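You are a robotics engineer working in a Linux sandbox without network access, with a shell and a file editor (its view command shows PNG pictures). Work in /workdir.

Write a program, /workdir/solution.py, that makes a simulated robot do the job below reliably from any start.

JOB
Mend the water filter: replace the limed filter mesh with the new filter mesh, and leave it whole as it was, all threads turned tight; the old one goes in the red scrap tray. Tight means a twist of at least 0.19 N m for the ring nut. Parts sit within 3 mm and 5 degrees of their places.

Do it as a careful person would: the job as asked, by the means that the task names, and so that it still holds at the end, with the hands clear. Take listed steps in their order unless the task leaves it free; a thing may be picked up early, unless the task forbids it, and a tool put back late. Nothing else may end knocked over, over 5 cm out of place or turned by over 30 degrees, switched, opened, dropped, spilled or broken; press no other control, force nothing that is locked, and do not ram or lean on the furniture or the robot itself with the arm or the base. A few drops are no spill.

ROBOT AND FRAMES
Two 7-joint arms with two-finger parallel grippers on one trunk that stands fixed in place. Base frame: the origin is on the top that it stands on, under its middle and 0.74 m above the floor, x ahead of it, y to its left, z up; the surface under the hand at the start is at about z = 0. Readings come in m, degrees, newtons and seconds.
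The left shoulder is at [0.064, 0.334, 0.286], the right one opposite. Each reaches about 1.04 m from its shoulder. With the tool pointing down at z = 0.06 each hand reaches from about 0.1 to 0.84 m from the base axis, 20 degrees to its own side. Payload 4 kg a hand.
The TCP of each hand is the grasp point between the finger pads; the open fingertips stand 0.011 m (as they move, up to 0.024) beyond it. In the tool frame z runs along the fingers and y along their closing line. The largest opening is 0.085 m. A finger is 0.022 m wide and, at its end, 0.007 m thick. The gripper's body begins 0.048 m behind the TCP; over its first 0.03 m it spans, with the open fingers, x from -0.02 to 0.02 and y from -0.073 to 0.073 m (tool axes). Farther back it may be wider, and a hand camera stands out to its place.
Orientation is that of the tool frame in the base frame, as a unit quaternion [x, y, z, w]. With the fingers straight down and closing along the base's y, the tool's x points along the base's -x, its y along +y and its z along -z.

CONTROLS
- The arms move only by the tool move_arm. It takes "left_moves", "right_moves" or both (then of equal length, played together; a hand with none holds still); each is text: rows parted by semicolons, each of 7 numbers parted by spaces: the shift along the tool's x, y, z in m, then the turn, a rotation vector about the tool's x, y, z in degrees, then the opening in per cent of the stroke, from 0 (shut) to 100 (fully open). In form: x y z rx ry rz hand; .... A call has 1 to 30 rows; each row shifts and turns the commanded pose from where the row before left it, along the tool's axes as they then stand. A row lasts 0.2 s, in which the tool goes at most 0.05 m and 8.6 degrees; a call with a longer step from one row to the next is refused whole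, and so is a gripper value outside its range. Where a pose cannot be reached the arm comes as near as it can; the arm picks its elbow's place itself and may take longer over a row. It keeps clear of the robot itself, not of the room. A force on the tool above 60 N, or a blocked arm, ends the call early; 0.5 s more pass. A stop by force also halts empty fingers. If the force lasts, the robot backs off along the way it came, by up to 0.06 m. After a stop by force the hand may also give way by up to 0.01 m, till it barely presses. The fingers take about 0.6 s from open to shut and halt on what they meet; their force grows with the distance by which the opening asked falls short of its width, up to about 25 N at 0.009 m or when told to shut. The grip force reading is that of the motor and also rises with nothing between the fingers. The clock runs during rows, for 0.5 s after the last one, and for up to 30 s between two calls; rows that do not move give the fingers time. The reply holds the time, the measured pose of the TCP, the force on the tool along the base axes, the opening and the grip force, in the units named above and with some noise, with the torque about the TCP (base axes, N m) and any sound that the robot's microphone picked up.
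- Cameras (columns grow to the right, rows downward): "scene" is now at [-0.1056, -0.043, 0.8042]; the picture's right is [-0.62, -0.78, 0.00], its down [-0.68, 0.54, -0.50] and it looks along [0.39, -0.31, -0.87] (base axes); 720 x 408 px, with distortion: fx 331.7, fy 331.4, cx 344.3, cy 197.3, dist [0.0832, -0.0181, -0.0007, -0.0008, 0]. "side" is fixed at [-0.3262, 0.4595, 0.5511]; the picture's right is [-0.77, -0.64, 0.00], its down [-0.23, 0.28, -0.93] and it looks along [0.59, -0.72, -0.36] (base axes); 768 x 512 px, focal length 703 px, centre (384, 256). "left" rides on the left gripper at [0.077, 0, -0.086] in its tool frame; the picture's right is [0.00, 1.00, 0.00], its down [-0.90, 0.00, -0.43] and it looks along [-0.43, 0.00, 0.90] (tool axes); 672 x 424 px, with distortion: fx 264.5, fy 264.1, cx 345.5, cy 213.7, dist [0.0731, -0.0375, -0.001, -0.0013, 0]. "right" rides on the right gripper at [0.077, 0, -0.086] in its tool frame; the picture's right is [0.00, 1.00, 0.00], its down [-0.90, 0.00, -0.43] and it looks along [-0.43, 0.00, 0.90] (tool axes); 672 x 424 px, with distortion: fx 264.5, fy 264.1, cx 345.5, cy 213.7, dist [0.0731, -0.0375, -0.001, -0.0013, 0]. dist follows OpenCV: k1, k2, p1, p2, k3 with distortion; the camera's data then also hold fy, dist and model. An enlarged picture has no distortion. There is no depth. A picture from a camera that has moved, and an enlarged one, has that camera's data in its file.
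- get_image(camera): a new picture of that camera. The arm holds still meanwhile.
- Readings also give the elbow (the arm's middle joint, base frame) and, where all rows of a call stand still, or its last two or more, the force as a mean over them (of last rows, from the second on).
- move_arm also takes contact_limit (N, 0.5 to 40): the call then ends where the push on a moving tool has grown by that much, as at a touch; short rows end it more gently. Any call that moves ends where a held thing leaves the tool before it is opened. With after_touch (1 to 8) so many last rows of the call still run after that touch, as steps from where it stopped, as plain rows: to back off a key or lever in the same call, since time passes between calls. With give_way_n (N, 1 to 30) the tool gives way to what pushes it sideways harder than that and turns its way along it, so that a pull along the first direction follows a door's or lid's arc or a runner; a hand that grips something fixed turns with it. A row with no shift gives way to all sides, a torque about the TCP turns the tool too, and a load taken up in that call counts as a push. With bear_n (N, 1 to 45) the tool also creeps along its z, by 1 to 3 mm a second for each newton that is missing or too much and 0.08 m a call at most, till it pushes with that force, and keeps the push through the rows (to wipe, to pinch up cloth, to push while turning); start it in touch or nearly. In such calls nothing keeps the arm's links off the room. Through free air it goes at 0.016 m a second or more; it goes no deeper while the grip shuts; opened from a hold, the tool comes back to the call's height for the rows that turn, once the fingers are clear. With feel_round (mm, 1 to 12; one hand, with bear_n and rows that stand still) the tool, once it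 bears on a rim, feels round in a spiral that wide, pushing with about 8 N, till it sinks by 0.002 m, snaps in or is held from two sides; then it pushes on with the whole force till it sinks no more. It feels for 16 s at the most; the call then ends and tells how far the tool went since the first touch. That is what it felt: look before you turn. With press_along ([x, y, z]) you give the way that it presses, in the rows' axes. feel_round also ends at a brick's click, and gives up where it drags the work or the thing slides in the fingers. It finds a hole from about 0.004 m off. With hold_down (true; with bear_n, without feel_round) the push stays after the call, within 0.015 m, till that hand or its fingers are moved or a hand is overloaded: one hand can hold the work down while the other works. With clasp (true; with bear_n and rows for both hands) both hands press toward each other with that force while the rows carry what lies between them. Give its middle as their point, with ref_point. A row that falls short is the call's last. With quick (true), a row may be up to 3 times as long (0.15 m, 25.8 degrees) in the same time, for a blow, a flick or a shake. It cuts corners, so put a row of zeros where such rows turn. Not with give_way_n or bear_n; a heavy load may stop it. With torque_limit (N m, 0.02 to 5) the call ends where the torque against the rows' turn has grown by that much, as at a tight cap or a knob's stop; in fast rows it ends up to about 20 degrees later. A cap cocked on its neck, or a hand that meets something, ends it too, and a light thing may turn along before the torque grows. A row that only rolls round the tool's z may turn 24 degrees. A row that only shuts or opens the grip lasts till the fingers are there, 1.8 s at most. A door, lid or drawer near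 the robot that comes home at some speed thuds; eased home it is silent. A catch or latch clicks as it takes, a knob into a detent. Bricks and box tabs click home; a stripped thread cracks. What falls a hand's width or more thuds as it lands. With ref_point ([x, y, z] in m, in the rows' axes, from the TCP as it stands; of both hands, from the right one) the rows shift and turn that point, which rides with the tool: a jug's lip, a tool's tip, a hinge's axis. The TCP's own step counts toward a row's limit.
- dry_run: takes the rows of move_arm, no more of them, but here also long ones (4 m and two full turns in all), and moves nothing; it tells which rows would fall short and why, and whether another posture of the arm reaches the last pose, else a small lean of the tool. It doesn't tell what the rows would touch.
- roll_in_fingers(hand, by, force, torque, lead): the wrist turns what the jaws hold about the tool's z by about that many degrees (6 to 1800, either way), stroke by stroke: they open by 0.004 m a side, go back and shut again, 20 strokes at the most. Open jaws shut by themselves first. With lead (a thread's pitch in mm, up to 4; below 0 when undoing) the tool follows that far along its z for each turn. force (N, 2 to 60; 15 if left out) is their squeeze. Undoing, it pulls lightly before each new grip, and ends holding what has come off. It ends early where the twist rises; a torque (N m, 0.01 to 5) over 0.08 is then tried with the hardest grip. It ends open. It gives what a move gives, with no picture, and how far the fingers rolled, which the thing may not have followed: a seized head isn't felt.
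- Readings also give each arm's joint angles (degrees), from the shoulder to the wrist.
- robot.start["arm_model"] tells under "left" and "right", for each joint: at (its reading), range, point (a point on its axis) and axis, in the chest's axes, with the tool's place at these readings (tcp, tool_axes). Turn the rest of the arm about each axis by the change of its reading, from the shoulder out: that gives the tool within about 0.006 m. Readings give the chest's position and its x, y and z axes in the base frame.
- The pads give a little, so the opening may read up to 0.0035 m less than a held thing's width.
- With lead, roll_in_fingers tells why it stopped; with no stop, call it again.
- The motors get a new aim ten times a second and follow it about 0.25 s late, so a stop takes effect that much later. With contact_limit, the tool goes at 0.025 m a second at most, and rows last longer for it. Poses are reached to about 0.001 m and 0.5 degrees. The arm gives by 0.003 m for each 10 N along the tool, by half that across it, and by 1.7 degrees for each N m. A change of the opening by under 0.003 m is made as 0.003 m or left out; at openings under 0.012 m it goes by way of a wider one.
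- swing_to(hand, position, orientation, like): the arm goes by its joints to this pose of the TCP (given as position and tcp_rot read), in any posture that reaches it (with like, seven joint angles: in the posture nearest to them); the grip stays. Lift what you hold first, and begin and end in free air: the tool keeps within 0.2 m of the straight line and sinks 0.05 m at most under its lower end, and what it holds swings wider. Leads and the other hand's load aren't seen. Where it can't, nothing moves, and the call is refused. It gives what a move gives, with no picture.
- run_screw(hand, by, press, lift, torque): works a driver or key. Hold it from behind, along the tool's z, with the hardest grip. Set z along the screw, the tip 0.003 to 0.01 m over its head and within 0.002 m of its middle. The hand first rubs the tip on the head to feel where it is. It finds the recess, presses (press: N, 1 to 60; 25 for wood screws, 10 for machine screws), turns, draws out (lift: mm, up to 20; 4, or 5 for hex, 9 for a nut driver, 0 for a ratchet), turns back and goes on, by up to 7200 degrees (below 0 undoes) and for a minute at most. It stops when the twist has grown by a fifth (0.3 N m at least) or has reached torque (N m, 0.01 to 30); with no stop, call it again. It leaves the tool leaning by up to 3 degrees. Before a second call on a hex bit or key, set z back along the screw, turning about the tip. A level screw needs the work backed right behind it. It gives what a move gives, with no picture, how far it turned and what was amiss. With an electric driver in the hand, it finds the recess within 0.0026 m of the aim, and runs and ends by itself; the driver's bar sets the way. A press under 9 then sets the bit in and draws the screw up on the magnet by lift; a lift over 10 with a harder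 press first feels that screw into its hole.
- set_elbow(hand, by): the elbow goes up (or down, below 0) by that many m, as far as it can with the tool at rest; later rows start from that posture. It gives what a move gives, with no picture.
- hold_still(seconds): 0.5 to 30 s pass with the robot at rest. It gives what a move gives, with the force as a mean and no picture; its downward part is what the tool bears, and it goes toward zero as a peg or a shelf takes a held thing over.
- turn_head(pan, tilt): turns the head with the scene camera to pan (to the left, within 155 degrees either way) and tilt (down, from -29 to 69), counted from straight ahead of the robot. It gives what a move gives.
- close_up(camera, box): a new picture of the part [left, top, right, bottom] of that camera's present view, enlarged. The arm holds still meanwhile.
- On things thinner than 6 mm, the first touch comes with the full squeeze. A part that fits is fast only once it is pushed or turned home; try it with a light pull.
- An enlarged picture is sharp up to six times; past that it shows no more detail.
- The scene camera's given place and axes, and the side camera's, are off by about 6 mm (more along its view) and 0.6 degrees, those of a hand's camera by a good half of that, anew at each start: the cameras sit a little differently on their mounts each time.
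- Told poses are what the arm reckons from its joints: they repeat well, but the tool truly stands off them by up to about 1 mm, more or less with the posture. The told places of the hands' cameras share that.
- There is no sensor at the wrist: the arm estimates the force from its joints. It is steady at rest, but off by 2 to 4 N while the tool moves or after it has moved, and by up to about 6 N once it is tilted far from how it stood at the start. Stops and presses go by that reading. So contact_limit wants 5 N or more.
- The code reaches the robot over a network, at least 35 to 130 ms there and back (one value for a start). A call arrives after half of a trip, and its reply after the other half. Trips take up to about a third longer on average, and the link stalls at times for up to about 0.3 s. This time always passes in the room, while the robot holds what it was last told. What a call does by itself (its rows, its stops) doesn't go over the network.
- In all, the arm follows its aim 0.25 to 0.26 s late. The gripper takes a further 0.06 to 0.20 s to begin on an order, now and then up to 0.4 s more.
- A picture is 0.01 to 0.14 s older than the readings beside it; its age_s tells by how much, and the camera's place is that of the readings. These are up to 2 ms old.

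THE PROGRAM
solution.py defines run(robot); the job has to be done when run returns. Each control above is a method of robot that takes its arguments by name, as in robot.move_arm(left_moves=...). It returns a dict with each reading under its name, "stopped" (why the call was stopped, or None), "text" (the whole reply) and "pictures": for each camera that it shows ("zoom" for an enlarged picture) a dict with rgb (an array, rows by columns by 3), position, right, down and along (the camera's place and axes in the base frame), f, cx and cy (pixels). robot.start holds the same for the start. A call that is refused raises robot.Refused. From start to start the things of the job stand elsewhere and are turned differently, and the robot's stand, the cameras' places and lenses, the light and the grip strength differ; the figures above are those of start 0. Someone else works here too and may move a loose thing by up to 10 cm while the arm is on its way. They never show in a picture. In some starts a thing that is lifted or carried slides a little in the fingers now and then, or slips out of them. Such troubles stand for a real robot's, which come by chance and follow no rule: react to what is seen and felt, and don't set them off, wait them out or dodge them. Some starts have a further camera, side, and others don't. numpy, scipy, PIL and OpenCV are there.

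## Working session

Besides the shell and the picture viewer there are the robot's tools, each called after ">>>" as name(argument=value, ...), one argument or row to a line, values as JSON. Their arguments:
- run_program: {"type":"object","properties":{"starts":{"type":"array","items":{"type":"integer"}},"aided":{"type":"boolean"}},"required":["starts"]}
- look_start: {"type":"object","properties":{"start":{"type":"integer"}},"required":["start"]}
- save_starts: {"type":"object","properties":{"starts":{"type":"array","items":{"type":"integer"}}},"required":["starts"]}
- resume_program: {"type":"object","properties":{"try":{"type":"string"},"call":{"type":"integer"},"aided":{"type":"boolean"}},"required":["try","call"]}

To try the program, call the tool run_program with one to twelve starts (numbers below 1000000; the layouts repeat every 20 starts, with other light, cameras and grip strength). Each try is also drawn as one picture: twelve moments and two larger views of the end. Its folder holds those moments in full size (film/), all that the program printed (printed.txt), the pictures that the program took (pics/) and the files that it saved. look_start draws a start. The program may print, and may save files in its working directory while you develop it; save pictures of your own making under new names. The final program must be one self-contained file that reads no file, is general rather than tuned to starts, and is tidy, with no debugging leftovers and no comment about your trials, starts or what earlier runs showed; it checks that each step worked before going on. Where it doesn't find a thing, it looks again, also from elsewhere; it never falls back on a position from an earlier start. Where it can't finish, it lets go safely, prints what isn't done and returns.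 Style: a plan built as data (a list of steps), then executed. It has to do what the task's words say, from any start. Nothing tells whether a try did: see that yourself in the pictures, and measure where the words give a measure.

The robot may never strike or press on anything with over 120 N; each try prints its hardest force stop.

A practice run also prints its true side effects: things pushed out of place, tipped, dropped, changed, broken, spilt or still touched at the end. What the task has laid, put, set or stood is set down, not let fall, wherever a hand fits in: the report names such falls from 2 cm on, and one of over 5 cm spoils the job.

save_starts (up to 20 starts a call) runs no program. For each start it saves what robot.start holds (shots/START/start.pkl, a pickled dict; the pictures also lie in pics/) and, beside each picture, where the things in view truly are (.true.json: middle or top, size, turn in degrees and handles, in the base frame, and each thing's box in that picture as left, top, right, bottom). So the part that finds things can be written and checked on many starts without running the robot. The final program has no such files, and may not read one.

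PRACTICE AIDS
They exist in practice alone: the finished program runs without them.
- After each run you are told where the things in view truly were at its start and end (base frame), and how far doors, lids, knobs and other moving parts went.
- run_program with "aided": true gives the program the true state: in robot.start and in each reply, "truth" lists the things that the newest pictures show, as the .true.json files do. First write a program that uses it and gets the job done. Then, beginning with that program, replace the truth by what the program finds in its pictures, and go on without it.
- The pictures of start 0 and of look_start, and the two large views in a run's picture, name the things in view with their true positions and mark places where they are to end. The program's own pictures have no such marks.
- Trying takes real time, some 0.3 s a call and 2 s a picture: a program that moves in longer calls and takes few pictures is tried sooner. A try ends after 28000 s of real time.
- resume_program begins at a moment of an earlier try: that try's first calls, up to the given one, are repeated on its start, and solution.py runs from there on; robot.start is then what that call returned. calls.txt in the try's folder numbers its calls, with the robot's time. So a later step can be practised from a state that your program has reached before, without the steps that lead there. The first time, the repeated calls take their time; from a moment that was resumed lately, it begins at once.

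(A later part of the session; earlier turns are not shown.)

```bash
cd /workdir && cat src/30_arm.py src/40_room.py
```

```text
# ---------------------------------------------------------------------------- the robot's body

# Balls (x, y, z, radius) that cover a hand with its cameras and wrist, in the tool frame.
HAND_BALLS = np.array([
    (0, 0.048, -0.045, 0.026), (0, -0.048, -0.045, 0.026), (0, 0.035, -0.075, 0.03),
    (0, -0.035, -0.075, 0.03), (0, 0, -0.09, 0.04), (0.078, 0, -0.095, 0.03),
    (-0.05, 0, -0.085, 0.028), (0, 0, -0.135, 0.043), (0.055, 0.025, -0.15, 0.026),
    (0.055, -0.025, -0.15, 0.026), (0, 0, -0.19, 0.043), (0, 0, -0.25, 0.05), (0, 0, -0.31, 0.058)])
# The mast of the head, with its foot, in the base frame.
MAST_BALLS = np.vstack([
    string_of_balls((0, 0, 0.1, 0.026), (-0.2, 0, 0.78, 0.026), 18),
    [(0, 0, 0.03, 0.052), (0.043, 0.012, 0.095, 0.026), (0.043, -0.012, 0.095, 0.026), (-0.06, 0, 0.095, 0.045)]])


def ball_gaps(first, second):
    """The least gap between two sets of balls, for each of many poses."""
    apart = np.linalg.norm(first[..., :, None, :3] - second[..., None, :, :3], axis=-1)
    return (apart - first[..., :, None, 3] - second[..., None, :, 3]).min(axis=(-1, -2))


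def with_radius(points, radius):
    return np.concatenate([points, np.broadcast_to(np.asarray(radius)[..., None], points.shape[:-1] + (1,))], -1)


def carried(poses, balls):
    """Balls of the tool frame, as they lie in the base frame at these poses."""
    return with_radius(poses[..., None, :3] + np.einsum("...ij,kj->...ki", axes_of(poses), balls[:, :3]), balls[:, 3])


class Link:
    """The line to the robot; it keeps the newest readings."""

    def __init__(self, robot):
        self.robot = robot
        self.readings = robot.start

    def call(self, control, **arguments):
        reply = getattr(self.robot, control)(**arguments)
        if "left_position" in reply:
            self.readings = reply
        return reply

    def enlarged(self, camera, whole, centre, radius):
        """The data of a new picture of what lies round a point, given the camera's whole view."""
        half = whole.size / 2 * np.clip(2 * radius / whole.pixel_size(centre) / whole.size[1], 1 / 6, 1.0)
        middle = np.clip(whole.project(centre), half, whole.size - half)
        box = [int(edge) for edge in np.concatenate([middle - half, middle + half])]
        return self.call("close_up", camera=camera, box=box)["pictures"]["zoom"]


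class Arm:
    """One arm: its reach, its readings and its moves."""

    def __init__(self, link, side):
        self.link, self.side = link, side
        start = link.robot.start
        model = start["arm_model"][side]
        points = np.array(model["point"]) + start["chest position"]
        self.shoulder = np.array([*points[0, :2], points[1, 2]])
        self.upper_arm = np.linalg.norm(points[3] - points[1])
        self.forearm = np.linalg.norm(points[5] - points[3])
        self.hand_length = np.linalg.norm(np.array(model["tcp"]) - model["point"][5])
        self.roll_sign = -np.sign(np.dot(model["axis"][6], model["tool_axes"][2]))
        self.outward = np.sign(self.shoulder[1])
        self.column = np.vstack([with_radius(string_of_balls(self.shoulder * (1, 1, 0), self.shoulder, 8), 0.05),
                                 [(*self.shoulder, 0.07)]])
        self.opening = self.width
        self.take_bearings()

    # readings

    def reading(self, name):
        return np.array(self.link.readings[f"{self.side}_{name}"])

    @property
    def position(self):
        return self.reading("position")

    @property
    def axes(self):
        return Rotation.from_quat(self.reading("tcp_rot")).as_matrix()

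    @property
    def width(self):
        return float(self.reading("gripper_width"))

    @property
    def pose(self):
        """The pose that the hand was sent to."""
        heading = bearing(self.aim_axes[:, 1]) + 90.0
        z = self.aim_axes[:, 2]
        return np.array([*self.aim, heading, np.degrees(np.arctan2(z @ level(heading), -z[2]))])

    def take_bearings(self):
        """Count further rows from where the tool is now."""
        self.aim, self.aim_axes = self.position, self.axes

    def azimuth(self, point):
        return bearing(point[..., :3] - self.shoulder)

    def twist(self):
        """How far the hand is turned from facing away from the shoulder, as the wrist has wound it."""
        pose = self.pose
        wound = self.roll_sign * self.reading("joint angles")[6]
        return wound + wrap(pose[3] - self.azimuth(pose) - wound)

    def polar(self, pose, twist=None):
        """A pose as the arm sees it from its shoulder: radius, azimuth, height, twist and tilt."""
        azimuth = self.azimuth(pose)
        twist = wrap(pose[3] - azimuth) if twist is None else twist
        return np.array([np.linalg.norm(pose[:2] - self.shoulder[:2]), azimuth, pose[2], twist, pose[4]])

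    def unpolar(self, keys):
        radius, azimuth, height, twist, tilt = np.moveaxis(np.asarray(keys, float), -1, 0)
        xy = self.shoulder[:2] + radius[..., None] * level(azimuth)[..., :2]
        return np.concatenate([xy, np.stack([height, azimuth + twist, tilt], -1)], -1)

    def sweep(self, keys):
        """Poses, a row apart, that swing round the shoulder through these polar keys and pause at each."""
        poses = [self.unpolar(keys[:1])]
        for start, end in zip(keys, keys[1:]):
            if np.abs(end - start).max() < 1e-6:
                continue
            radius, azimuth, height, twist, tilt = end - start
            length = np.linalg.norm([radius, np.radians(azimuth) * max(start[0], end[0]), height])
            count = int(max(length / 0.028, np.hypot(azimuth + twist, tilt) / 7.0)) + 1
            poses.append(self.unpolar(start + (end - start) * np.minimum(np.arange(1, count + 2) / count, 1.0)[:, None]))
        return np.vstack(poses)

    # the model

    def posture(self, poses):
        """Elbow, wrist and a reach margin (negative out of reach) for poses, with the elbow up."""
        axes = axes_of(poses)
        wrist = poses[..., :3] - self.hand_length * axes[..., 2]
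        span = np.linalg.norm(wrist - self.shoulder, axis=-1, keepdims=True)
        along = (wrist - self.shoulder) / span
        hinge = unit(np.cross(UP, along))
        near = (self.upper_arm ** 2 - self.forearm ** 2 + span ** 2) / (2 * span)
        rise = np.sqrt(np.maximum(self.upper_arm ** 2 - near ** 2, 0.0))
        elbow = self.shoulder + near * along + rise * np.cross(along, hinge)
        forearm = unit(wrist - elbow)
        wrist_hinge = np.cross(forearm, axes[..., 2])
        bend = np.degrees(np.arctan2(np.sum(wrist_hinge * hinge, -1), np.sum(forearm * axes[..., 2], -1)))
        fold = np.degrees(np.arccos(np.clip(np.sum(forearm * axes[..., 2], -1), -1, 1)))
        roll = np.degrees(np.arccos(np.clip(-np.sum(unit(wrist_hinge) * axes[..., 1], -1), -1, 1)))
        span = span[..., 0]
        slack = 0.002 * np.minimum(np.minimum(bend - 5.0, 115.0 - fold), 160.0 - roll)
        reach = np.minimum(span - 0.25, self.upper_arm + self.forearm - 0.008 - span)
        return elbow, wrist, np.minimum(reach, slack)

    def hand_balls(self, poses, opening):
        """Balls that cover the hand and its fingers at these poses."""
        y = opening / 2 + 0.006
        return carried(poses, np.vstack([HAND_BALLS, [(0, side * y, z, 0.013) for side in (-1, 1) for z in (0.006, -0.012)]]))

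    def link_balls(self, elbow, wrist):
        shoulder = np.broadcast_to(self.shoulder, elbow.shape)
        return (with_radius(string_of_balls(shoulder, elbow, 7)[..., 1:, :], 0.052),
                with_radius(string_of_balls(elbow, wrist, 6), 0.048))

    def body(self):
        """Balls that cover the whole arm as it stands."""
        links = self.link_balls(self.reading("elbow"), self.position - self.hand_length * self.axes[:, 2])
        return np.vstack([self.column, *links, self.hand_balls(self.pose, self.width)])

    # moves

    def rows(self, poses):
        """The rows that lead from the present aim through these poses."""
        rows, point, axes = [], self.aim, self.aim_axes
        for pose in poses:
            turn = Rotation.from_matrix(axes.T @ axes_of(pose)).as_rotvec(degrees=True)
            rows.append([*(axes.T @ (pose[:3] - point)), *turn])
            point, axes = pose[:3], axes_of(pose)
        return rows

    def moves(self, rows):
        percent = np.clip(100.0 * self.opening / STROKE, 0.0, 100.0)
        text = "; ".join(" ".join(f"{value:.6f}" for value in [*row, percent]) for row in rows)
        return {f"{self.side}_moves": text}

    def in_reach(self, poses):
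        """Whether the robot itself finds that it can pass through these poses."""
        picked = np.unique(np.linspace(0, len(poses) - 1, min(len(poses), 30)).round().astype(int))
        return "fall short" not in self.link.call("dry_run", **self.moves(self.rows(poses[picked])))["text"]

    def follow(self, poses, **limits):
        """Pass through the poses, a row for each; tell whether the last one was reached."""
        for piece in np.array_split(poses, -(-len(poses) // 30)):
            reply = self.link.call("move_arm", **self.moves(self.rows(piece)), **limits)
            miss = self.position - piece[-1, :3]
            if reply["stopped"] or np.linalg.norm(miss) > 0.012:
                self.take_bearings()
                return False
            self.aim, self.aim_axes = piece[-1, :3], axes_of(piece[-1])
        # The aim is only known from the readings after a stop, so let them correct it bit by bit.
        self.aim = self.aim + 0.25 * miss
        skew = Rotation.from_matrix(self.aim_axes.T @ self.axes).as_rotvec()
        self.aim_axes = self.aim_axes @ Rotation.from_rotvec(0.25 * skew).as_matrix()
        return np.linalg.norm(miss) < 0.004

    def line(self, goal, step):
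        start = self.pose
        change = goal - start
        change[3] = wrap(change[3])
        count = int(max(np.linalg.norm(change[:3]) / step, np.linalg.norm(change[3:]) / 6.0)) + 1
        return start + change * np.minimum(np.arange(1, count + 2) / count, 1.0)[:, None]

    def move(self, goal, step=0.015):
        """Go straight to a pose nearby."""
        return self.follow(self.line(goal, step))

    def settle(self, goal):
        """Go to a pose nearby, as exactly as the readings tell."""
        for _ in range(3):
            self.take_bearings()
            if np.linalg.norm(self.aim - goal[:3]) < 0.0004 and np.abs(self.aim_axes - axes_of(goal)).max() < 0.008:
                break
            self.move(goal)

    def feel(self, goal, step=0.004, force=6.0):
        """Go straight toward a pose, but stop at a touch; tell whether the way was free."""
        return self.follow(self.line(goal, step), contact_limit=force)

    def fingers(self, opening):
        self.opening = opening
        self.link.call("move_arm", **self.moves([[0.0] * 6] * 2))

    def work(self, control, **arguments):
        """A control in which the arm finds its own way."""
        reply = self.link.call(control, **arguments)
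        self.take_bearings()
        return reply

    def unwind(self):
        """Turn the hand, where it is, till it faces away from the shoulder."""
        now = self.polar(self.pose, self.twist())
        self.follow(self.sweep([now, now * (1, 1, 1, 0, 1)]))
        self.lift_elbow()

    def untangle(self):
        """At the resting place, undo the turns that the joints above and below the shoulder make against each other."""
        joints = self.reading("joint angles")
        if abs(joints[2]) > 40.0:
            with suppress(self.link.robot.Refused):
                self.work("swing_to", hand=self.side, position=list(self.position), orientation=list(self.reading("tcp_rot")),
                          like=[0.0, 0.0, 0.0, joints[3], 0.0, abs(joints[5]), 0.0])

    def lift_elbow(self):
        """Bring the elbow back up where turning the wrist has swung it aside."""
        elbow, _, _ = self.posture(self.pose)
        if np.linalg.norm(elbow - self.reading("elbow")) > 0.06:
            self.work("set_elbow", hand=self.side, by=float(elbow[2] - self.reading("elbow")[2] + 0.01))



# ---------------------------------------------------------------------------- finding a way

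def block_gaps(points, blocks):
    """The distance from points to the nearest block: x, y, heading, half length, half width, rounding, height."""
    x, y, heading, length, width, rounding, height = np.reshape(blocks, (-1, 7)).T
    dx, dy, (cos, sin, _) = points[..., :1] - x, points[..., 1:2] - y, level(heading).T
    aside = np.hypot(np.maximum(np.abs(dx * cos + dy * sin) - length, 0.0), np.maximum(np.abs(dy * cos - dx * sin) - width, 0.0))
    return np.hypot(np.maximum(aside - rounding, 0.0), np.maximum(points[..., 2:3] - height, 0.0)).min(axis=-1, initial=1.0)


class Room:
    """What an arm must keep clear of while the other one rests, and the ways between."""

    CELL = 0.01
    CORNER = np.array([-0.3, -0.9, 0.0])
    CELLS = (150, 180, 48)
    TALLEST = 0.28      # taken for whatever hides the bench up to this height

    def __init__(self, arms, view, known):
        """Whatever is neither bare bench, nor the robot, nor one of the known things, is in the way."""
        self.rest_of_robot = {arm: np.vstack([MAST_BALLS] + [other.body() for other in arms if other is not arm]) for arm in arms}
        picture = view.picture
        known = [fill(np.hypot(length, width) + rounding, height) + (x, y, 0, 0) for x, y, _, length, width, rounding, height in known]
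        blocked = ~(view.bare | view.robot | picture.cover(np.vstack(known), 0.015))
        blocked = cv2.morphologyEx(blocked.astype(np.uint8), cv2.MORPH_OPEN, disc(2))
        points = self.CORNER + self.CELL * np.moveaxis(np.indices(self.CELLS), 0, -1)
        low = points[:, :, :int(self.TALLEST / self.CELL) + 1]
        pixels = picture.project(low)
        solid = (sample(blocked, pixels) > 0.5) | ~picture.shows(pixels)
        solid[..., 1:] |= sample(view.robot, pixels[:, :, 1:]) > 0.5
        solid &= np.linalg.norm(low[..., :2], axis=-1) > 0.12
        free = np.ones(self.CELLS, bool)
        free[..., :low.shape[2]] = ~np.cumprod(solid, axis=-1).astype(bool)
        self.distance = (ndimage.distance_transform_edt(free) - 0.5).astype(np.float32) * self.CELL
        plain = picture.shows(pixels[:, :, 0]) & (sample(view.plain & ~view.robot, pixels[:, :, 0]) > 0.5)
        self.spots = points[:, :, 0][ndimage.distance_transform_edt(plain) * self.CELL > 0.04]

    def give_up_spot(self, point):
        """No longer count the bench round a point as free."""
        self.spots = self.spots[np.linalg.norm(self.spots[:, :2] - point[:2], axis=-1) > 0.07]

    def is_open(self, point):
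        """Whether a point lies outside the things that are in the way."""
        return self.gap_to_things(np.array([[*point, 0.0]]), []) > 0.0

    def gap_to_things(self, balls, blocks):
        """The least gap from sets of balls to the mapped things and to these blocks."""
        cells = np.moveaxis((balls[..., :3] - self.CORNER) / self.CELL, -1, 0)
        mapped = ndimage.map_coordinates(self.distance, cells, order=1, mode="nearest")
        return (np.minimum(mapped, block_gaps(balls, blocks)) - balls[..., 3]).min(axis=-1)

    def gap(self, arm, poses, opening, blocks, load=np.zeros((0, 4))):
        """The least room that an arm has at each pose; negative where it touches or cannot reach."""
        elbow, wrist, reach = arm.posture(poses)
        upper_arm, forearm = arm.link_balls(elbow, wrist)
        hand = arm.hand_balls(poses, opening)
        above_bench = (hand[..., :len(HAND_BALLS), 2] - hand[..., :len(HAND_BALLS), 3]).min(axis=-1)
        hand = np.concatenate([hand, carried(poses, load)], -2)
        whole = np.concatenate([hand, upper_arm, forearm], -2)
        return np.min([3.0 * reach, above_bench, self.gap_to_things(whole, blocks), ball_gaps(whole, self.rest_of_robot[arm]),
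                       ball_gaps(hand, arm.column), ball_gaps(hand, upper_arm)], axis=0)

    def routes(self, arm, goal, opening, blocks, load):
        """Ways from where the hand is to a pose, the plain ones first: up, round the shoulder, and down."""
        start, end = arm.polar(arm.pose, arm.twist()), arm.polar(goal)
        ends = np.array([arm.pose, goal])
        end_gaps = self.gap(arm, ends, opening, blocks, load)
        if end_gaps[1] < -0.003:
            return

        def clear(*keys):
            poses = arm.sweep(keys)
            # Near its ends a way may be as tight as they are.
            away = np.linalg.norm(poses[:, None, :3] - ends[:, :3], axis=-1)
            needed = np.minimum((end_gaps + 0.1 * away).min(axis=-1), 0.02) - 0.003
            return np.all(self.gap(arm, poses, opening, blocks, load) > needed)

        for height in max(start[2], end[2]) + np.arange(0.0, 0.13, 0.03):
            keys = [start, *(np.array([start, end]) * (1, 1, 0, 1, 1) + (0, 0, height, 0, 0)), end]
            if clear(*keys):
                yield arm.sweep(keys)
        leeway = np.array([0.2, 25.0, 0.0, 60.0, 20.0])
        low, high = np.minimum(start, end) - leeway, np.maximum(start, end) + leeway
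        high[2] = 0.42
        for keys in grown_ways(start, end, low, high, clear):
            yield arm.sweep(keys)


def grown_ways(start, end, low, high, clear):
    """Chains of polar keys between two of them, found by growing a tree from each toward random keys."""
    random = np.random.default_rng(0)
    metres = np.array([1.0, 0.008, 1.0, 0.0015, 0.004])

    def nearest(tree, key):
        lengths = np.linalg.norm(([chain[-1] for chain in tree] - key) * metres, axis=-1)
        return tree[lengths.argmin()], lengths.min()

    trees = [[start]], [[end]]
    for turn in range(3000):
        tree, facing = trees[turn % 2], trees[1 - turn % 2]
        target = random.uniform(low, high)
        chain, length = nearest(tree, target)
        key = chain[-1] + (target - chain[-1]) * min(1.0, random.uniform(0.02, 0.15) / length)
        if not clear(chain[-1], key):
            continue
        tree.append(chain + [key])
        other, _ = nearest(facing, key)
        if clear(key, other[-1]):
            keys = (tree[-1] + other[::-1])[::1 - 2 * (turn % 2)]
            short = [0]
            while short[-1] < len(keys) - 1:
                short.append(next((k for k in range(len(keys) - 1, short[-1] + 1, -1) if clear(keys[short[-1]], keys[k])), short[-1] + 1))
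            yield [keys[k] for k in short]
            trees = [[start]], [[end]]


def fill(radius, height):
    """Balls that fill an upright cylinder standing on the origin."""
    size = min(radius, height / 2)
    rings = [(radius - size) * share * level(np.arange(0.0, 360.0, 20.0)) for share in (1.0, 0.5)]
    middles = np.unique(np.vstack([*rings, np.zeros(3)]).round(3), axis=0)
    return np.vstack([with_radius(middles + z * UP, size) for z in np.linspace(0.6 * size, height - 0.6 * size, 3)])
```

```bash
cd /workdir && cat src/50_eye.py src/55_things.py
```

```text
# ---------------------------------------------------------------------------- the hands' cameras

class Eye:
    """The camera of one hand."""

    def __init__(self, arm):
        self.arm, self.mount = arm, np.zeros(6)
        self.lens = arm.link.robot.start["pictures"][arm.side]
        self.offset = arm.axes.T @ (self.lens["position"] - arm.position)
        self.ways = {name: arm.axes.T @ self.lens[name] for name in ("right", "down", "along")}

    def placed(self, data):
        """A picture whose camera is placed by the arm's readings, so that seeing and moving agree."""
        return Picture({**data, "position": self.arm.position + self.arm.axes @ self.offset}, self.mount)

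    def wide(self):
        return self.placed(self.arm.link.call("get_image", camera=self.arm.side)["pictures"][self.arm.side])

    def close(self, centre, radius):
        """An enlarged picture of what lies round a point."""
        whole = self.placed({**self.lens, **{name: self.arm.axes @ way for name, way in self.ways.items()}})
        return self.placed(self.arm.link.enlarged(self.arm.side, whole, centre, radius))

    def calibrate(self, sightings, height):
        """Learn the camera's error from sightings (picture, point) of one point at about this height."""
        told = [(point - picture.origin) @ picture.axes for picture, point in sightings]

        def misfit(guess):
            terms = [guess[:3] / 0.004, guess[3:6] / np.radians(0.4), [(guess[8] - height) / 0.0005]]
            for (picture, _), seen in zip(sightings, told):
                picture.remount(guess[:6])
                miss = (guess[6:] - picture.origin) @ picture.axes - seen
                depth = (miss @ unit(seen)) * unit(seen)
                terms.append((miss - depth) / 0.0003 + depth / (0.015 * np.linalg.norm(seen)))
            return np.concatenate(terms)

        start = np.concatenate([self.mount, np.mean([point for _, point in sightings], axis=0)])
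        answer = optimize.least_squares(misfit, start, x_scale=0.001, loss="soft_l1")
        self.mount = answer.x[:6]
        return answer.x[6:], np.sqrt(np.mean(answer.fun ** 2))


# ---------------------------------------------------------------------------- what is where

SEATED = 0.004          # a part seen this near to its seat is on it; one that has caught stands much higher


def poses_at(points, headings, tilts):
    """Every pose made of one of these points, headings and tilts."""
    return np.array([(*point, heading, tilt) for point in np.atleast_2d(points) for heading in headings for tilt in tilts])


def grasps(part, place, tilts, headings=HEADINGS):
    """Poses that take a part by the end that is toward the hand, with the closing line square to its axis."""
    if abs(place.axis[2]) < 0.98:
        headings = np.unique(bearing(place.axis) + 180.0 * (np.round((np.array(headings) - bearing(place.axis)) / 180.0) % 2))
    poses = poses_at(part.middle(place), headings, tilts)
    toward_hand = np.clip(-2.0 * axes_of(poses)[..., 2] @ place.axis, -1.0, 1.0)[:, None] * place.axis
    # A flat part is held nearer to the fingertips, and these stay above what it rests on.
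    held_at = min(part.grip, part.height - 0.0065)
    poses = drawn_back(shifted(poses, (held_at - part.height / 2) * toward_hand), part.grip - held_at)
    tilt = np.radians(poses[:, 4])
    least = part.lowest(place)[2] + 0.002 + part.fingertips * np.cos(tilt) + 0.011 * np.abs(np.sin(tilt))
    poses[:, 2] = np.maximum(poses[:, 2], least)
    return poses


def righting_grasps(part, place):
    """Grasps from which tilting the hand the other way brings a part a quarter turn nearer to upright."""
    poses = grasps(part, place, (50.0, -40.0))
    leans = part.lean(place.axis @ axes_of(poses))
    return poses if place.axis[2] < -0.5 else poses[np.abs(leans) < 60.0]


class Hold:
    """A part in the fingers; its place there, and how far off the camera sees it, are in the tool frame."""

    def __init__(self, arm, part, place):
        self.arm, self.part, self.inside, self.bias = arm, part, None, np.zeros(3)
        self.note(place)

    def note(self, place):
        """Keep where the part is; between flat pads it is central, and square to their closing line."""
        if self.part.reversible and place.axis @ self.arm.axes[:, 2] > 0:
            place = Place(place.at(self.part.height), -place.axis)
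        flat = self.arm.axes * (1.0, 0.0, 1.0)
        self.inside = Place(flat.T @ (place.foot - self.arm.position), unit(flat.T @ place.axis))

    def place_at(self, point, axes):
        return Place(point + axes @ self.inside.foot, axes @ self.inside.axis)

    @property
    def place(self):
        return self.place_at(self.arm.position, self.arm.axes)

    @property
    def lowest(self):
        return self.part.lowest(self.place)

    @property
    def lean(self):
        return self.part.lean(self.inside.axis)

    @property
    def pitches(self):
        """The angles from upright at which the hand can bring the part to rest, the least first."""
        side = 90.0 + np.degrees(self.part.droop)
        return [pitch for pitch in (0.0, side, -side, 180.0) if abs(wrap(self.lean + pitch)) < 65.0]

    @property
    def firm(self):
        return self.part.width - 0.007 < self.arm.width < 2 * self.part.radius + 0.004

    @property
    def balls(self):
        """Balls of the tool frame that fill the part."""
        balls, across = fill(self.part.radius, self.part.height), np.array([0.0, 1.0, 0.0])
        turned = balls[:, :3] @ [np.cross(across, self.inside.axis), across, self.inside.axis]
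        return with_radius(self.inside.foot + turned, balls[:, 3])

    def poses(self, point, headings, pitch=0.0):
        """The hand's poses that rest the part on a point, at this angle from upright."""
        poses = poses_at(point, headings, [wrap(self.lean + pitch)])
        return shifted(poses, -np.array([self.part.lowest(self.place_at(0.0, axes)) for axes in axes_of(poses)]))


class Bench:
    """Where the filter, the tray and the loose parts are."""

    def __init__(self, filter_xy, tray_points, new_mesh_xy):
        self.filter, self.lengthwise = filter_xy, 0.0
        self.places = {NUT: standing(filter_xy, NUT_TIGHT_Z), BOWL: standing(filter_xy, BOWL.seat),
                       OLD_MESH: standing(filter_xy, OLD_MESH.seat), NEW_MESH: standing(new_mesh_xy)}
        self.tray = self.tray_block = None
        self.move_tray(tray_points)

    def move_filter(self, xy):
        for place in filter(self.on_filter, self.places.values()):
            place.foot[:2] += xy - self.filter
        self.filter = np.array(xy)

    def move_tray(self, points):
        middle, (length, width), heading = cv2.minAreaRect(points[:, :2].astype(np.float32))
        self.tray, self.tray_block = np.array(middle), (*middle, heading, length / 2, width / 2, 0.0, TRAY_RIM)

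    def on_filter(self, place):
        return place.upright and 0.033 < place.foot[2] < 0.06 and np.linalg.norm(place.foot[:2] - self.filter) < 0.008

    def seated(self, part):
        place = self.places.get(part)
        return place is not None and self.on_filter(place) and place.foot[2] - part.seat < SEATED

    def in_tray(self, point):
        return block_gaps(np.append(point[:2], 0.0), self.tray_block) == 0.0

    def floor(self, point):
        return TRAY_FLOOR if self.in_tray(point) else 0.0

    def aloft(self, part):
        """Whether a part is higher up than the bench or the tray would bear it."""
        return part.lowest(self.places[part])[2] > TRAY_FLOOR + 0.008

    def blocks(self, work=None, leeway=0.0, but=None):
        """The known things as blocks, cut back by a leeway, but for those at a point where the hand has work."""
        def elsewhere(point, distance):
            return work is None or np.linalg.norm(point[:2] - work[:2]) > distance

        blocks = [(*self.filter, self.lengthwise, *sizes) for sizes in HEAD_BLOCKS if elsewhere(self.filter, 0.01)]
        if work is None or not self.in_tray(work):
            blocks.append(self.tray_block)
        else:
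            _, _, heading, length, width, _, _ = self.tray_block
            for turn, out, half in zip(heading + np.arange(0.0, 360.0, 90.0), [length, width] * 2, [width, length] * 2):
                blocks.append((*self.tray + out * level(turn)[:2], turn, 0.0, half, 0.003, TRAY_RIM))
        for part, place in self.places.items():
            middle, sideways = part.middle(place), np.linalg.norm(place.axis[:2])
            if part is not but and elsewhere(middle, 0.015):
                blocks.append((*middle[:2], bearing(place.axis), sideways * max(part.height / 2 - 0.6 * part.radius, 0.0),
                               0.0, part.radius, middle[2] + part.depth(-place.axis)))
        return np.array(blocks) - (0, 0, 0, 0, 0, leeway, leeway)

    def crowded(self, part, place):
        """Whether a part is so near to another thing that it may lean on it."""
        under = part.middle(place) * (1, 1, 0)
        return block_gaps(under, self.blocks(under, but=part)) < max(part.radius, part.height / 2)

    # what pictures show

    def see_seal(self, picture):
        """Take the filter's axis from its red seal, if that shows."""
        seal = Sight(picture, SEAL_SHAPE).fit(standing(self.filter, SEAL_Z), 0.0015, shifts=np.eye(3)[:2])
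        if seal and np.linalg.norm(seal.place.foot[:2] - self.filter) < 0.006:
            self.move_filter(seal.place.foot[:2])

    def see_hose_tails(self, picture):
        """Take the way that the filter head lies from the brass tails at both of its ends."""
        headings = np.arange(0.0, 360.0, 2.0)
        points = np.append(self.filter, HOSE_TAIL_Z) + np.linspace(0.05, 0.076, 12)[:, None, None] * level(headings)
        brass = np.clip(sample(hue(picture.logs(2.0), "beige"), picture.project(points)), 0.0, 1.5).mean(axis=0)
        self.lengthwise = headings[ndimage.gaussian_filter1d(brass.reshape(2, -1).sum(axis=0), 2.0, mode="wrap").argmax()]

    def see_on_filter(self, sight, part, z):
        """The fit of a part that sits on the filter at about this height."""
        start = standing(self.filter, z)
        fit = sight.fit(start, 0.0015)
        if np.linalg.norm((fit.place.foot - start.foot) * (1, 1, 0.4)) > 0.004:
            return Fit()
        low = part.seat - fit.place.foot[2]
        return sight.raised(fit, low) if part is not NUT and abs(low) < SEATED else fit

    def see_at_rest(self, sight, part, near, reach, likely=UP):
        """The fit of a part that rests on the bench or in the tray, or leans on something, within reach of a point."""
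        fits = []
        for fit in [sight.on_level(part, near * (1, 1, 0), reach, axes) for axes in part.rests]:
            if fit.match < FAINT:
                continue
            crowded = self.crowded(part, fit.place)
            if crowded:
                fit = sight.fit(fit.place, 0.004, turns=np.eye(3))
            # Its depth is better known from what it rests on than from its size in the picture.
            sunk = self.floor(part.middle(fit.place)) - part.lowest(fit.place)[2]
            if abs(sunk) < 0.1 * (sight.picture.origin[2] - part.middle(fit.place)[2]):
                fit.weight += 0.02 * (fit.place.axis @ likely)
                fits.append(fit if crowded and sunk < 0.0 else sight.raised(fit, sunk))
        return strongest(fits)

    def see_caught(self, sight, part):
        """The fit of a part that has caught on the filter, however it lies there."""
        return sight.anyhow(part, np.append(self.filter, 0.0), HEAD_RADIUS, np.arange(0.03, 0.13, 0.018))

    def see_tray(self, picture):
        """Take the tray's outline from a picture taken over it; tell whether it shows."""
        red = cv2.morphologyEx((hue(picture.logs(1.0), "red") > 0.6).astype(np.uint8), cv2.MORPH_OPEN, disc(4))
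        if not red.any():
            return False
        points = picture.on_level(np.argwhere(red)[::5, ::-1].astype(float), TRAY_RIM / 2)
        points = points[(np.linalg.norm(points[:, :2] - self.tray, axis=-1) < 0.22)
                        & (np.linalg.norm(points[:, :2] - self.filter, axis=-1) > 0.06)]
        if len(points) < 200:
            return False
        self.move_tray(points[np.linalg.norm(points - np.median(points, axis=0), axis=-1) < 0.16])
        return True
```

```bash
cd /workdir && sed -n 1,290p src/60_job.py
```

```text
# ---------------------------------------------------------------------------- the job

STAND_OFF = 0.07        # from this far back a hand looks at what it is about to take
PARK = np.array([0.36, 0.0, 0.36, 0.0, 0.0])
TILTS = (0.0, 15.0, -15.0, 25.0, -25.0, 35.0, -35.0, 45.0, 55.0)
# How things show from afar: colour, height of it, least and most area, and the distance to the bare bench round them.
PATCHES = {"filter": ("blue", 0.04, (6e-4, 5e-3), 0.1),
           "new mesh": ("green", 0.035, (8e-5, 1.8e-3), 0.045),
           "scrap tray": ("red", 0.02, (3e-3, 4e-2), 0.125)}


class Job:
    """The steps of the work, and the looking and handling that they are made of."""

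    def __init__(self, robot):
        self.link = Link(robot)
        self.arms = [Arm(self.link, side) for side in ("right", "left")]
        self.eyes = {arm: Eye(arm) for arm in self.arms}
        self.bench = self.room = self.worker = self.heading = self.hold = None
        self.parked, self.barred_grasps, self.false_leads = set(), [], []

    # choosing poses and going there

    def costs(self, arm, poses, opening, blocks):
        """How awkward each pose is, with the way out along the fingers; endless where it cannot be had."""
        gaps = np.min([self.room.gap(arm, drawn_back(poses, back), opening, blocks) for back in (0.0, STAND_OFF)], axis=0)
        twist = np.abs(wrap(poses[:, 3] - arm.azimuth(poses)))
        costs = np.abs(poses[:, 4]) / 25.0 + twist / 100.0 - np.minimum(gaps, 0.03) / 0.008
        return np.where((gaps > 0.002) & (twist < 145.0), costs, np.inf)

    def ranked(self, arm, poses, opening, blocks):
        costs = self.costs(arm, poses, opening, blocks) if len(poses) else []
        return [poses[k] for k in np.argsort(costs) if np.isfinite(costs[k])]

    def filter_pose(self, z, twist=0.0):
        return np.array([*self.bench.filter, z, self.heading + twist, 0.0])

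    def go(self, arm, goal):
        """Bring a hand to a pose by a clear way; tell whether there was one."""
        if abs(arm.twist()) > 150.0:
            arm.unwind()
        arm.lift_elbow()
        load = self.hold.balls if self.hold and self.hold.arm is arm else np.zeros((0, 4))
        for poses in islice(self.room.routes(arm, goal, arm.width, self.bench.blocks(), load), 7):
            if arm.in_reach(poses):
                self.parked.discard(arm)
                arm.follow(poses)
                self.check_hold()
                if np.linalg.norm(arm.position - goal[:3]) > 0.01:
                    raise Setback(f"the {arm.side} hand was stopped on its way")
                arm.lift_elbow()
                return True
        return False

    def go_to_one(self, arm, poses, offset=lambda pose: pose):
        """Go to the first of these poses, offset, to which there is a way; give that pose, or None."""
        if poses:
            self.withdraw(but=arm)
        return next((pose for pose in poses[:6] if self.go(arm, offset(pose))), None)

    def go_to_filter(self, pose):
        if self.go_to_one(self.worker, [pose]) is None:
            raise Trouble("the hand finds no way to the filter")

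    def free_spots(self):
        """Points of bare bench near the filter on which the working hand can take a part from above."""
        spots, blocks = self.room.spots[::3], self.bench.blocks()
        apart = block_gaps(spots, blocks)
        distance = np.linalg.norm(spots[:, :2] - self.bench.filter, axis=-1)
        near = [k for k in np.argsort(distance) if apart[k] > 0.05][:400]
        poses = poses_at(spots[near] + 0.025 * UP, HEADINGS[::4], [0.0])
        gaps = self.room.gap(self.worker, poses, STROKE, blocks).reshape(len(near), -1)
        costs = (distance[near] / 0.1 - np.clip(gaps, 0.0, 0.07).mean(axis=1) / 0.015
                 - np.minimum(apart[near], 0.08) / 0.02 - np.minimum(spots[near, 0], 0.2) / 0.08)
        return spots[near][[k for k in np.argsort(costs) if gaps[k].max() > 0.008][::4]]

    # looking

    def head_picture(self, pan):
        self.link.call("turn_head", pan=pan, tilt=60)
        return Picture(self.link.call("get_image", camera="scene")["pictures"]["scene"])

    def bench_views(self):
        """The bench as the head sees it, ahead and to both sides, and then as the hands do."""
        robot = np.vstack([MAST_BALLS] + [arm.body() for arm in self.arms])
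        for pan in (0, -45, 45):
            yield BenchView(self.head_picture(pan), robot)
        for eye in self.eyes.values():
            yield BenchView(eye.wide(), robot)

    def locate(self, *names):
        """The first view of the bench, and the points of each of these things, from as many views as it takes."""
        found, first = {}, None
        for view in self.bench_views():
            first = first or view
            for name in set(names) - found.keys():
                for points in view.patches(*PATCHES[name])[:1]:
                    found[name] = points
            if len(found) == len(names):
                return first, *(found[name] for name in names)
        raise Trouble(f"the {' and the '.join(set(names) - found.keys())} cannot be seen")

    def look_at(self, arm, part):
        """Measure a part that should be before the hand; if it is not there, search for it and begin anew."""
        bench, believed = self.bench, self.bench.places[part]
        picture = self.eyes[arm].close(part.middle(believed), 0.06)
        sight = Sight(picture, part.shape)
        if bench.on_filter(believed):
            if part is not NUT:
                bench.see_seal(picture)
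            fit = bench.see_on_filter(sight, part, believed.foot[2])
        elif bench.aloft(part):
            fit = sight.fit(believed, 0.004, turns=np.eye(3))
        else:
            fit = bench.see_at_rest(sight, part, part.middle(believed), 0.035, believed.axis)
        if not fit:
            self.false_leads.append((part, part.middle(believed)))
            self.search(arm, part)
            raise Setback(f"the {part.name} was not where it should be")
        bench.places[part] = fit.place
        return fit.place

    def search(self, arm, part):
        """Look for a part, round where it was last known and then farther off."""
        best, most = None, FAINT
        for fit in self.sightings(arm, part):
            if fit.match > most and self.room.is_open(part.middle(fit.place)):
                doubts = sum(other is part and np.linalg.norm(part.middle(fit.place) - point) < 0.015 for other, point in self.false_leads)
                if fit.match - 0.15 * doubts > most:
                    best, most = fit.place, fit.match - 0.15 * doubts
            if most > PLAIN:
                break
        if best is None:
            raise Trouble(f"the {part.name} cannot be found")
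        self.bench.places[part] = best

    def sightings(self, arm, part):
        """The best fits of a part in pictures from more and more places."""
        bench, near = self.bench, part.middle(self.bench.places[part]) * (1, 1, 0)
        poses = self.ranked(arm, drawn_back(poses_at(near, HEADINGS, TILTS), 0.21), arm.width, bench.blocks())
        for _ in range(2):
            pose = self.go_to_one(arm, poses)
            if pose is not None:
                sight = Sight(self.eyes[arm].close(near, 0.13), part.shape)
                yield bench.see_at_rest(sight, part, near, 0.16)
                yield bench.see_on_filter(sight, part, part.seat)
                if np.linalg.norm(near[:2] - bench.filter) < 2 * HEAD_RADIUS:
                    yield bench.see_caught(sight, part)
                poses = [other for other in poses if abs(wrap(other[3] - pose[3])) > 100.0]
        self.withdraw()
        whole = self.head_picture(0)
        tiles = near + np.array([(x, y, 0.0) for x in 0.22 * np.arange(-2, 3) for y in 0.22 * np.arange(-2, 3)])
        for centre in sorted(tiles, key=lambda centre: np.linalg.norm(centre - near)):
            if whole.shows(whole.project(centre)) and np.linalg.norm(centre) < 1.0:
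                sight = Sight(Picture(self.link.enlarged("scene", whole, centre, 0.16)), part.shape)
                yield bench.see_at_rest(sight, part, centre, 0.16)

    def see_in_hand(self):
        """A picture of the held part, and the place at which it shows there, or None."""
        hold = self.hold
        believed, (x, y, z) = Place(hold.place.foot + hold.arm.axes @ hold.bias, hold.place.axis), hold.arm.axes.T
        middle = hold.part.middle(believed)
        picture = self.eyes[hold.arm].close(middle, 0.06)
        sight = Sight(picture, hold.part.shape)
        near = sight.fit(believed, 0.0015, turns=(y,))
        slides = np.mgrid[-0.012:0.0121:0.002, -0.01:0.0201:0.002, -0.8:0.81:0.1].reshape(3, -1, 1)
        axes = Rotation.from_rotvec(slides[2] * y).apply(believed.axis)
        far = sight.best(middle + slides[0] * x + slides[1] * z, axes, 0.002, turns=(y,))
        fit = far if far.weight > near.weight + 0.03 else near
        return picture, fit.place if fit.match > FAINT else None

    def look_in_hand(self):
        """Measure how the held part sits in the fingers, where it may have slid or turned; give the picture."""
        hold, axis = self.hold, self.hold.inside.axis
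        picture, seen = self.see_in_hand()
        if seen:
            hold.note(Place(seen.foot - hold.arm.axes @ hold.bias, seen.axis))
        if hold.inside.axis @ axis < 0.99:
            raise Setback(f"the {hold.part.name} has turned in the fingers")
        return picture

    # handling

    def check_hold(self):
        """If the part has left the fingers, search for it and begin anew."""
        hold = self.hold
        if hold and not hold.firm:
            self.hold, self.bench.places[hold.part] = None, standing(hold.lowest)
            hold.arm.fingers(hold.part.opening)
            hold.arm.move(shifted(hold.arm.pose, 0.04 * UP))
            self.search(hold.arm, hold.part)
            raise Setback(f"the {hold.part.name} slipped out of the fingers")

    def approach(self, arm, part, poses, opening):
        """Bring the open fingers round a part, by the first grasp that has a way to it; tell whether one had."""
        believed = self.bench.places[part]
        planned = self.go_to_one(arm, poses, lambda pose: drawn_back(pose, STAND_OFF))
        if planned is None:
            return False
        arm.fingers(part.opening)
        seen = self.look_at(arm, part)
        grasp = grasps(part, seen, planned[4:], planned[3:4])[0]
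        alike = abs(seen.axis @ believed.axis) if part.reversible else seen.axis @ believed.axis
        if np.linalg.norm(grasp[:3] - planned[:3]) > 0.01 or alike < 0.97:
            raise Setback(f"the {part.name} is not quite where it was thought to be")
        if self.bench.on_filter(seen) and part in (NUT, BOWL):
            grasp[:2] = (grasp[:2] + self.bench.filter) / 2
        arm.opening = opening
        arm.move(drawn_back(grasp, STAND_OFF))
        arm.settle(drawn_back(grasp, STAND_OFF))
        if not arm.feel(grasp) and not arm.feel(grasp) and np.linalg.norm(arm.position - grasp[:3]) > 0.006:
            arm.move(drawn_back(grasp, STAND_OFF))
            self.barred_grasps.append(grasp)
            raise Setback(f"the fingers met something on the way to the {part.name}")
        return True

    def take(self, arm, part, poses, opening):
        """Grasp a part and lift it clear; tell whether the hand could get to it."""
        if not self.approach(arm, part, poses, opening):
            return False
        place = self.bench.places[part]
        clear = part.over + 0.02 if self.bench.aloft(part) else 0.05
        if part is NUT and self.bench.on_filter(place):
            place = self.unscrew(arm)
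        else:
            arm.fingers(0.0)
        hold = Hold(arm, part, place)
        if not hold.firm:
            self.barred_grasps.append(arm.pose)
            self.let_go(arm)
            raise Setback(f"the fingers did not get the {part.name}")
        self.hold = hold
        del self.bench.places[part]
        # The part has not moved yet, so its first sight tells how far off the camera sees it.
        _, seen = self.see_in_hand()
        if seen and np.linalg.norm(seen.at(part.grip) - hold.place.at(part.grip)) < 0.008:
            hold.bias = (seen.at(part.grip) - hold.place.at(part.grip)) @ arm.axes
        arm.move(shifted(arm.pose, max(clear - hold.lowest[2], 0.02) * UP), step=0.008)
        self.check_hold()
        return True

    def untried(self, poses):
        """These grasps, without those that are like one that has failed."""
        for barred in self.barred_grasps:
            turned = np.hypot(wrap(poses[:, 3] - barred[3]), poses[:, 4] - barred[4])
            poses = poses[(np.linalg.norm(poses[:, :3] - barred[:3], axis=-1) > 0.015) | (turned > 25.0)]
        return poses

    def pick_up(self, part, tilts=(0.0,)):
        """Take a part: if it stands, by the working hand at one of these tilts; else as can be done."""
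        bench, place = self.bench, self.bench.places[part]
        arms = sorted(self.arms, key=lambda arm: arm is not self.worker)
        if place.upright:
            ways = [(self.worker, grasps(part, place, [tilt]), 0.0) for tilt in tilts]
        else:
            ways = [(arm, righting_grasps(part, place), 0.0) for arm in arms]
        ways += [(arm, grasps(part, place, TILTS), leeway) for leeway in (0.0, 0.008, 0.02) for arm in arms]
        ways = [(arm, self.untried(poses), leeway) for arm, poses, leeway in ways]
        if part in (NUT, BOWL) and bench.on_filter(place):
            ways = [(self.worker, grasps(part, place, [0.0], [self.heading]), 0.0)]
        for arm, poses, leeway in ways:
            opening = part.width + 0.014 if leeway else part.opening
            if self.take(arm, part, self.ranked(arm, poses, opening, bench.blocks(part.middle(place), leeway)), opening):
                return
        raise Trouble(f"no hand can get to the {part.name}")

    def unscrew(self, arm):
        """Undo the ring nut till it is off its thread and still held; give its place then."""
        foot = self.bench.places[NUT].foot
        for _ in range(4):
            start = arm.position[2]
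            reply = arm.work("roll_in_fingers", hand=arm.side, by=-600, force=25, lead=-NUT_PITCH_MM)
            if "still held" in reply["text"]:
                arm.opening = 0.0
                return standing(self.bench.filter, arm.position[2] - NUT.grip)
            foot[2] = min(foot[2] + arm.position[2] - start, NUT.seat)
            arm.fingers(NUT.opening)
            arm.unwind()
            arm.settle(self.filter_pose(foot[2] + NUT.grip))
        self.let_go(arm)
        raise Setback("the ring nut has not come off")

    def let_go(self, arm):
        """Open the fingers and draw them back."""
        if self.hold:
            self.bench.places[self.hold.part], self.hold = self.hold.place, None
        arm.fingers(min(arm.width + 0.035, STROKE))
        arm.move(drawn_back(arm.pose, STAND_OFF))
```

```bash
cd /workdir && sed -n 290,560p src/60_job.py
```

```text
        arm.move(drawn_back(arm.pose, STAND_OFF))

    def lower(self, point, heading, pitch, height):
        """Bring the held part to a height over a point and down till it touches; give what is left to go."""
        hold = self.hold
        hold.arm.settle(hold.poses(point + height * UP, [heading], pitch)[0])
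        self.check_hold()
        for _ in range(2):
            hold.arm.feel(hold.poses(point - 0.008 * UP, [heading], pitch)[0])
            self.check_hold()
            if hold.lowest[2] - point[2] < 0.002:
                break
        return hold.lowest[2] - point[2]

    def resting_poses(self, points, pitch):
        """Poses that rest the held part on these points; if not upright, so that it can be righted from there."""
        hold, part = self.hold, self.hold.part

        def serves(pose):
            place = hold.place_at(pose[:3], axes_of(pose))
            return place.upright or self.ranked(self.worker, righting_grasps(part, place), part.opening, self.bench.blocks())

        for point in points:
            poses = self.ranked(hold.arm, hold.poses(point, HEADINGS, pitch), part.opening, self.bench.blocks(point))
            yield from islice(filter(serves, poses), 2)

    def hover(self, points, height, pitches):
        """Bring the held part to a height over the first point that has a way; give point, heading and pitch."""
        hold = self.hold
        for pitch in pitches:
            poses = list(islice(self.resting_poses(points, pitch), 6))
            pose = self.go_to_one(hold.arm, poses, lambda pose: shifted(pose, height * UP))
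            if pose is not None:
                return hold.part.lowest(hold.place_at(pose[:3], axes_of(pose))), pose[3], pitch
        raise Trouble(f"the {hold.arm.side} hand finds no way to set the {hold.part.name} down")

    def set_down(self, point, heading, pitch, height):
        """Rest the held part on the point under it, and see how it has come to rest."""
        arm, part = self.hold.arm, self.hold.part
        self.look_in_hand()
        if self.lower(point, heading, pitch, height) > 0.012:
            arm.move(shifted(arm.pose, height * UP))
            self.room.give_up_spot(point)
            raise Setback(f"something is under the {part.name}")
        self.let_go(arm)
        self.look_at(arm, part)

    def set_aside(self):
        self.set_down(*self.hover(self.free_spots(), 0.03, self.hold.pitches), 0.03)

    def fetch(self, part, point, headings, tilts):
        """Get a part into the working hand so that it can be stood on a point, by way of a free spot if need be."""
        worker = self.worker

        def cost(poses):
            return self.costs(worker, poses, part.opening, self.bench.blocks(point)).min()

        costs = {tilt: cost(poses_at(point + part.grip * UP, headings, [tilt])) for tilt in tilts}
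        for _ in range(6):
            hold = self.hold
            if hold and hold.arm is worker and abs(hold.lean) < max(tilts) + 7.0 and cost(hold.poses(point, headings)) < np.inf:
                return
            if hold:
                self.set_aside()
            self.pick_up(part, [tilt for tilt in sorted(costs, key=costs.get) if costs[tilt] < np.inf])
        raise Trouble(f"no hand can bring the {part.name} to its place")

    def put_on(self, part):
        """Bring a part over the filter head, lower it till it is home, and let it go."""
        arm, bench, height = self.worker, self.bench, part.over + 0.012 - part.seat
        self.fetch(part, np.append(bench.filter, part.seat), [self.heading], TILTS[:3])
        hold = self.hold
        self.go_to_filter(hold.poses(np.append(bench.filter, part.seat + height + 0.008), [self.heading])[0])
        picture = self.look_in_hand()
        if part is NEW_MESH:
            bench.see_seal(picture)
        if self.lower(np.append(bench.filter, part.seat), self.heading, 0.0, height) > 0.002:
            arm.work("move_arm", **arm.moves([[0.0] * 6] * 15), bear_n=5, feel_round=4, press_along=list(-arm.axes[2]))
            self.check_hold()
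        if hold.place.foot[2] - part.seat > 0.002:
            with suppress(Setback):
                self.look_in_hand()
        if hold.place.foot[2] - part.seat > 0.003 or hold.place.axis[2] < 0.99:
            arm.move(shifted(arm.pose, (part.seat + height - hold.lowest[2]) * UP), step=0.008)
            self.check_hold()
            self.set_aside()
            raise Setback(f"the {part.name} did not go home")
        self.let_go(arm)

    # the steps

    def park(self):
        """Raise both hands and turn them to their own sides."""
        for arm in self.arms:
            start = arm.polar(arm.pose, arm.twist())
            raised = np.array([start[0] - 0.02, start[1], PARK[2], start[3], 0.0])
            drawn_in = np.array([PARK[0] + 0.02, start[1], PARK[2], 0.6 * start[3], 0.0])
            if not arm.follow(arm.sweep([start, raised, drawn_in, PARK])):
                raise Setback(f"the {arm.side} arm did not reach its resting place")
            arm.lift_elbow()
            arm.untangle()
            self.parked.add(arm)

    def survey(self):
        """Find the filter, the tray and the new mesh, and map what else stands on the bench."""
        view, nut, tray, new_mesh = self.locate("filter", "scrap tray", "new mesh")
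        self.bench = Bench(nut.mean(axis=0)[:2], tray, new_mesh.mean(axis=0))
        self.room = Room(self.arms, view, self.bench.blocks())

    def measure_filter(self):
        """Choose the working hand, and find the filter's axis and that camera's error from several views."""
        bench = self.bench

        def awkwardness(arm):
            at_filter = self.costs(arm, poses_at((*bench.filter, 0.066), HEADINGS, [0.0]), STROKE, bench.blocks(bench.filter))
            at_tray = self.costs(arm, poses_at((*bench.tray, 0.05), HEADINGS, TILTS), OLD_MESH.opening, bench.blocks(bench.tray))
            return np.median(at_filter) + at_tray.min() + abs(np.linalg.norm(bench.filter - arm.shoulder[:2]) - 0.45) / 0.2

        arm = self.worker = min(self.arms, key=awkwardness)
        self.heading = arm.azimuth(np.append(bench.filter, 0.0))
        sightings = []
        for z, twist in ((0.22, 0.0), (0.14, 90.0), (0.2, 45.0), (0.14, -90.0), (0.14, 0.0)):
            if self.go(arm, self.filter_pose(z, twist)):
                near, reach = bench.places[NUT].foot, 0.012 if sightings else 0.05
                sight = Sight(self.eyes[arm].close(near, 0.045 + reach), NUT_SHAPE)
                fit = sight.on_level(NUT, near, reach)
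                if fit.match > FAINT:
                    sightings.append((sight.picture, fit.place.at(NUT.height)))
                    bench.move_filter(sight.raised(fit, NUT_TIGHT_Z - fit.place.foot[2]).place.foot[:2])
        if len(sightings) < 3:
            raise Setback("the ring nut was not seen from enough sides")
        point, misfit = self.eyes[arm].calibrate(sightings, NUT_TIGHT_Z + NUT.height)
        bench.move_filter(point[:2])
        bench.see_hose_tails(sightings[0][0])
        if misfit > 2.5:
            raise Setback("the views of the ring nut do not agree")

    def put_aside(self, part):
        """Take a part off the filter and set it on the bench."""
        if not self.hold and (self.bench.aloft(part) or self.bench.in_tray(self.bench.places[part].foot)):
            self.pick_up(part)
        if self.hold:
            self.set_aside()

    def scrap(self, part):
        """Stand a part in the tray."""
        bench, eye = self.bench, self.eyes[self.worker]
        try:
            self.fetch(part, np.append(bench.tray, TRAY_FLOOR), HEADINGS, TILTS)
        except Trouble:
            if not self.hold and bench.in_tray(part.middle(bench.places[part])):
                return
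            raise
        point, heading, _ = self.hover([np.append(bench.tray, TRAY_FLOOR)], 0.09, [0.0])
        if not bench.see_tray(eye.wide()):
            self.withdraw()
            bench.move_tray(self.locate("scrap tray")[1])
            raise Setback("the scrap tray was not where it should be")
        if np.linalg.norm(bench.tray - point[:2]) > 0.02:
            raise Setback("the scrap tray is not quite where it was thought to be")
        self.set_down((point + np.append(bench.tray, TRAY_FLOOR)) / 2, heading, 0.0, TRAY_RIM + 0.015)
        bench.see_tray(eye.wide())
        if not bench.in_tray(part.middle(bench.places[part])):
            raise Setback(f"the {part.name} is not in the tray")

    def fit(self, part):
        """Put a part on the filter head, and see that it sits there."""
        if self.bench.seated(part):
            self.go_to_filter(self.filter_pose(part.seat + part.grip + STAND_OFF))
        else:
            self.put_on(part)
        self.look_at(self.worker, part)
        if not self.bench.seated(part):
            raise Setback(f"the {part.name} does not sit right")

    def tighten(self):
        """Screw the ring nut home."""
        arm, places = self.worker, self.bench.places
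        if self.hold or not self.bench.on_filter(places[NUT]):
            self.fit(NUT)
        if not self.approach(arm, NUT, [self.filter_pose(places[NUT].foot[2] + NUT.grip)], NUT.opening):
            raise Trouble("the hand finds no way to the filter")
        start = arm.position[2]
        for _ in range(3):
            reply = arm.work("roll_in_fingers", hand=arm.side, by=600, force=25, lead=NUT_PITCH_MM, torque=NUT_TORQUE)
            if reply["stopped"]:
                break
        places[NUT].foot[2] = max(places[NUT].foot[2] + arm.position[2] - start, NUT_TIGHT_Z)
        self.let_go(arm)
        arm.unwind()
        home = self.look_at(arm, NUT).foot[2] < NUT_TIGHT_Z + 0.0025
        tight = "torque asked for" in reply["text"]
        if tight and not home:
            self.pick_up(NUT)
            raise Setback("the ring nut jammed on its thread")
        if not tight:
            raise Setback("the ring nut is not tight yet")

    def withdraw(self, but=None):
        """Bring the arms to their resting places."""
        for arm in self.arms:
            if arm is not but and arm not in self.parked:
                if not self.go(arm, arm.unpolar(PARK)):
                    raise Trouble(f"the {arm.side} arm finds no way back")
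                arm.untangle()
                self.parked.add(arm)

    def give_up(self):
        """Set down what is held, on a free spot or else where it is, and draw the hands clear."""
        with suppress(Setback, Trouble, self.link.robot.Refused):
            if self.hold:
                self.set_aside()
        with suppress(Setback, Trouble, self.link.robot.Refused):
            if self.hold:
                self.hold.arm.feel(shifted(self.hold.arm.pose, -(self.hold.lowest[2] + 0.005) * UP))
                self.let_go(self.hold.arm)
            if self.room:
                self.withdraw()


PLAN = [
    ("move the hands out of the view", Job.park),
    ("look over the bench", Job.survey),
    ("measure the filter", Job.measure_filter),
    ("unscrew the ring nut and put it aside", Job.put_aside, NUT),
    ("lift off the bowl and put it aside", Job.put_aside, BOWL),
    ("put the limed mesh in the scrap tray", Job.scrap, OLD_MESH),
    ("fit the new mesh", Job.fit, NEW_MESH),
    ("fit the bowl", Job.fit, BOWL),
    ("put the ring nut on", Job.fit, NUT),
    ("tighten the ring nut", Job.tighten),
    ("draw the hands clear", Job.withdraw),
]
ATTEMPTS = 15


def carry_out(job, text, step, *parts):
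    for _ in range(ATTEMPTS):
        try:
            return step(job, *parts)
        except Setback as setback:
            print(f"To {text}: {setback}; going on from there.")
    raise Trouble("it went wrong too often")


def run(robot):
    job = Job(robot)
    for number, entry in enumerate(PLAN):
        try:
            carry_out(job, *entry)
        except (Trouble, robot.Refused) as trouble:
            job.give_up()
            print(f"Stopped: {trouble}. Not done: {'; '.join(rest[0] for rest in PLAN[number:])}.")
            return
    print("The filter is mended.")
```

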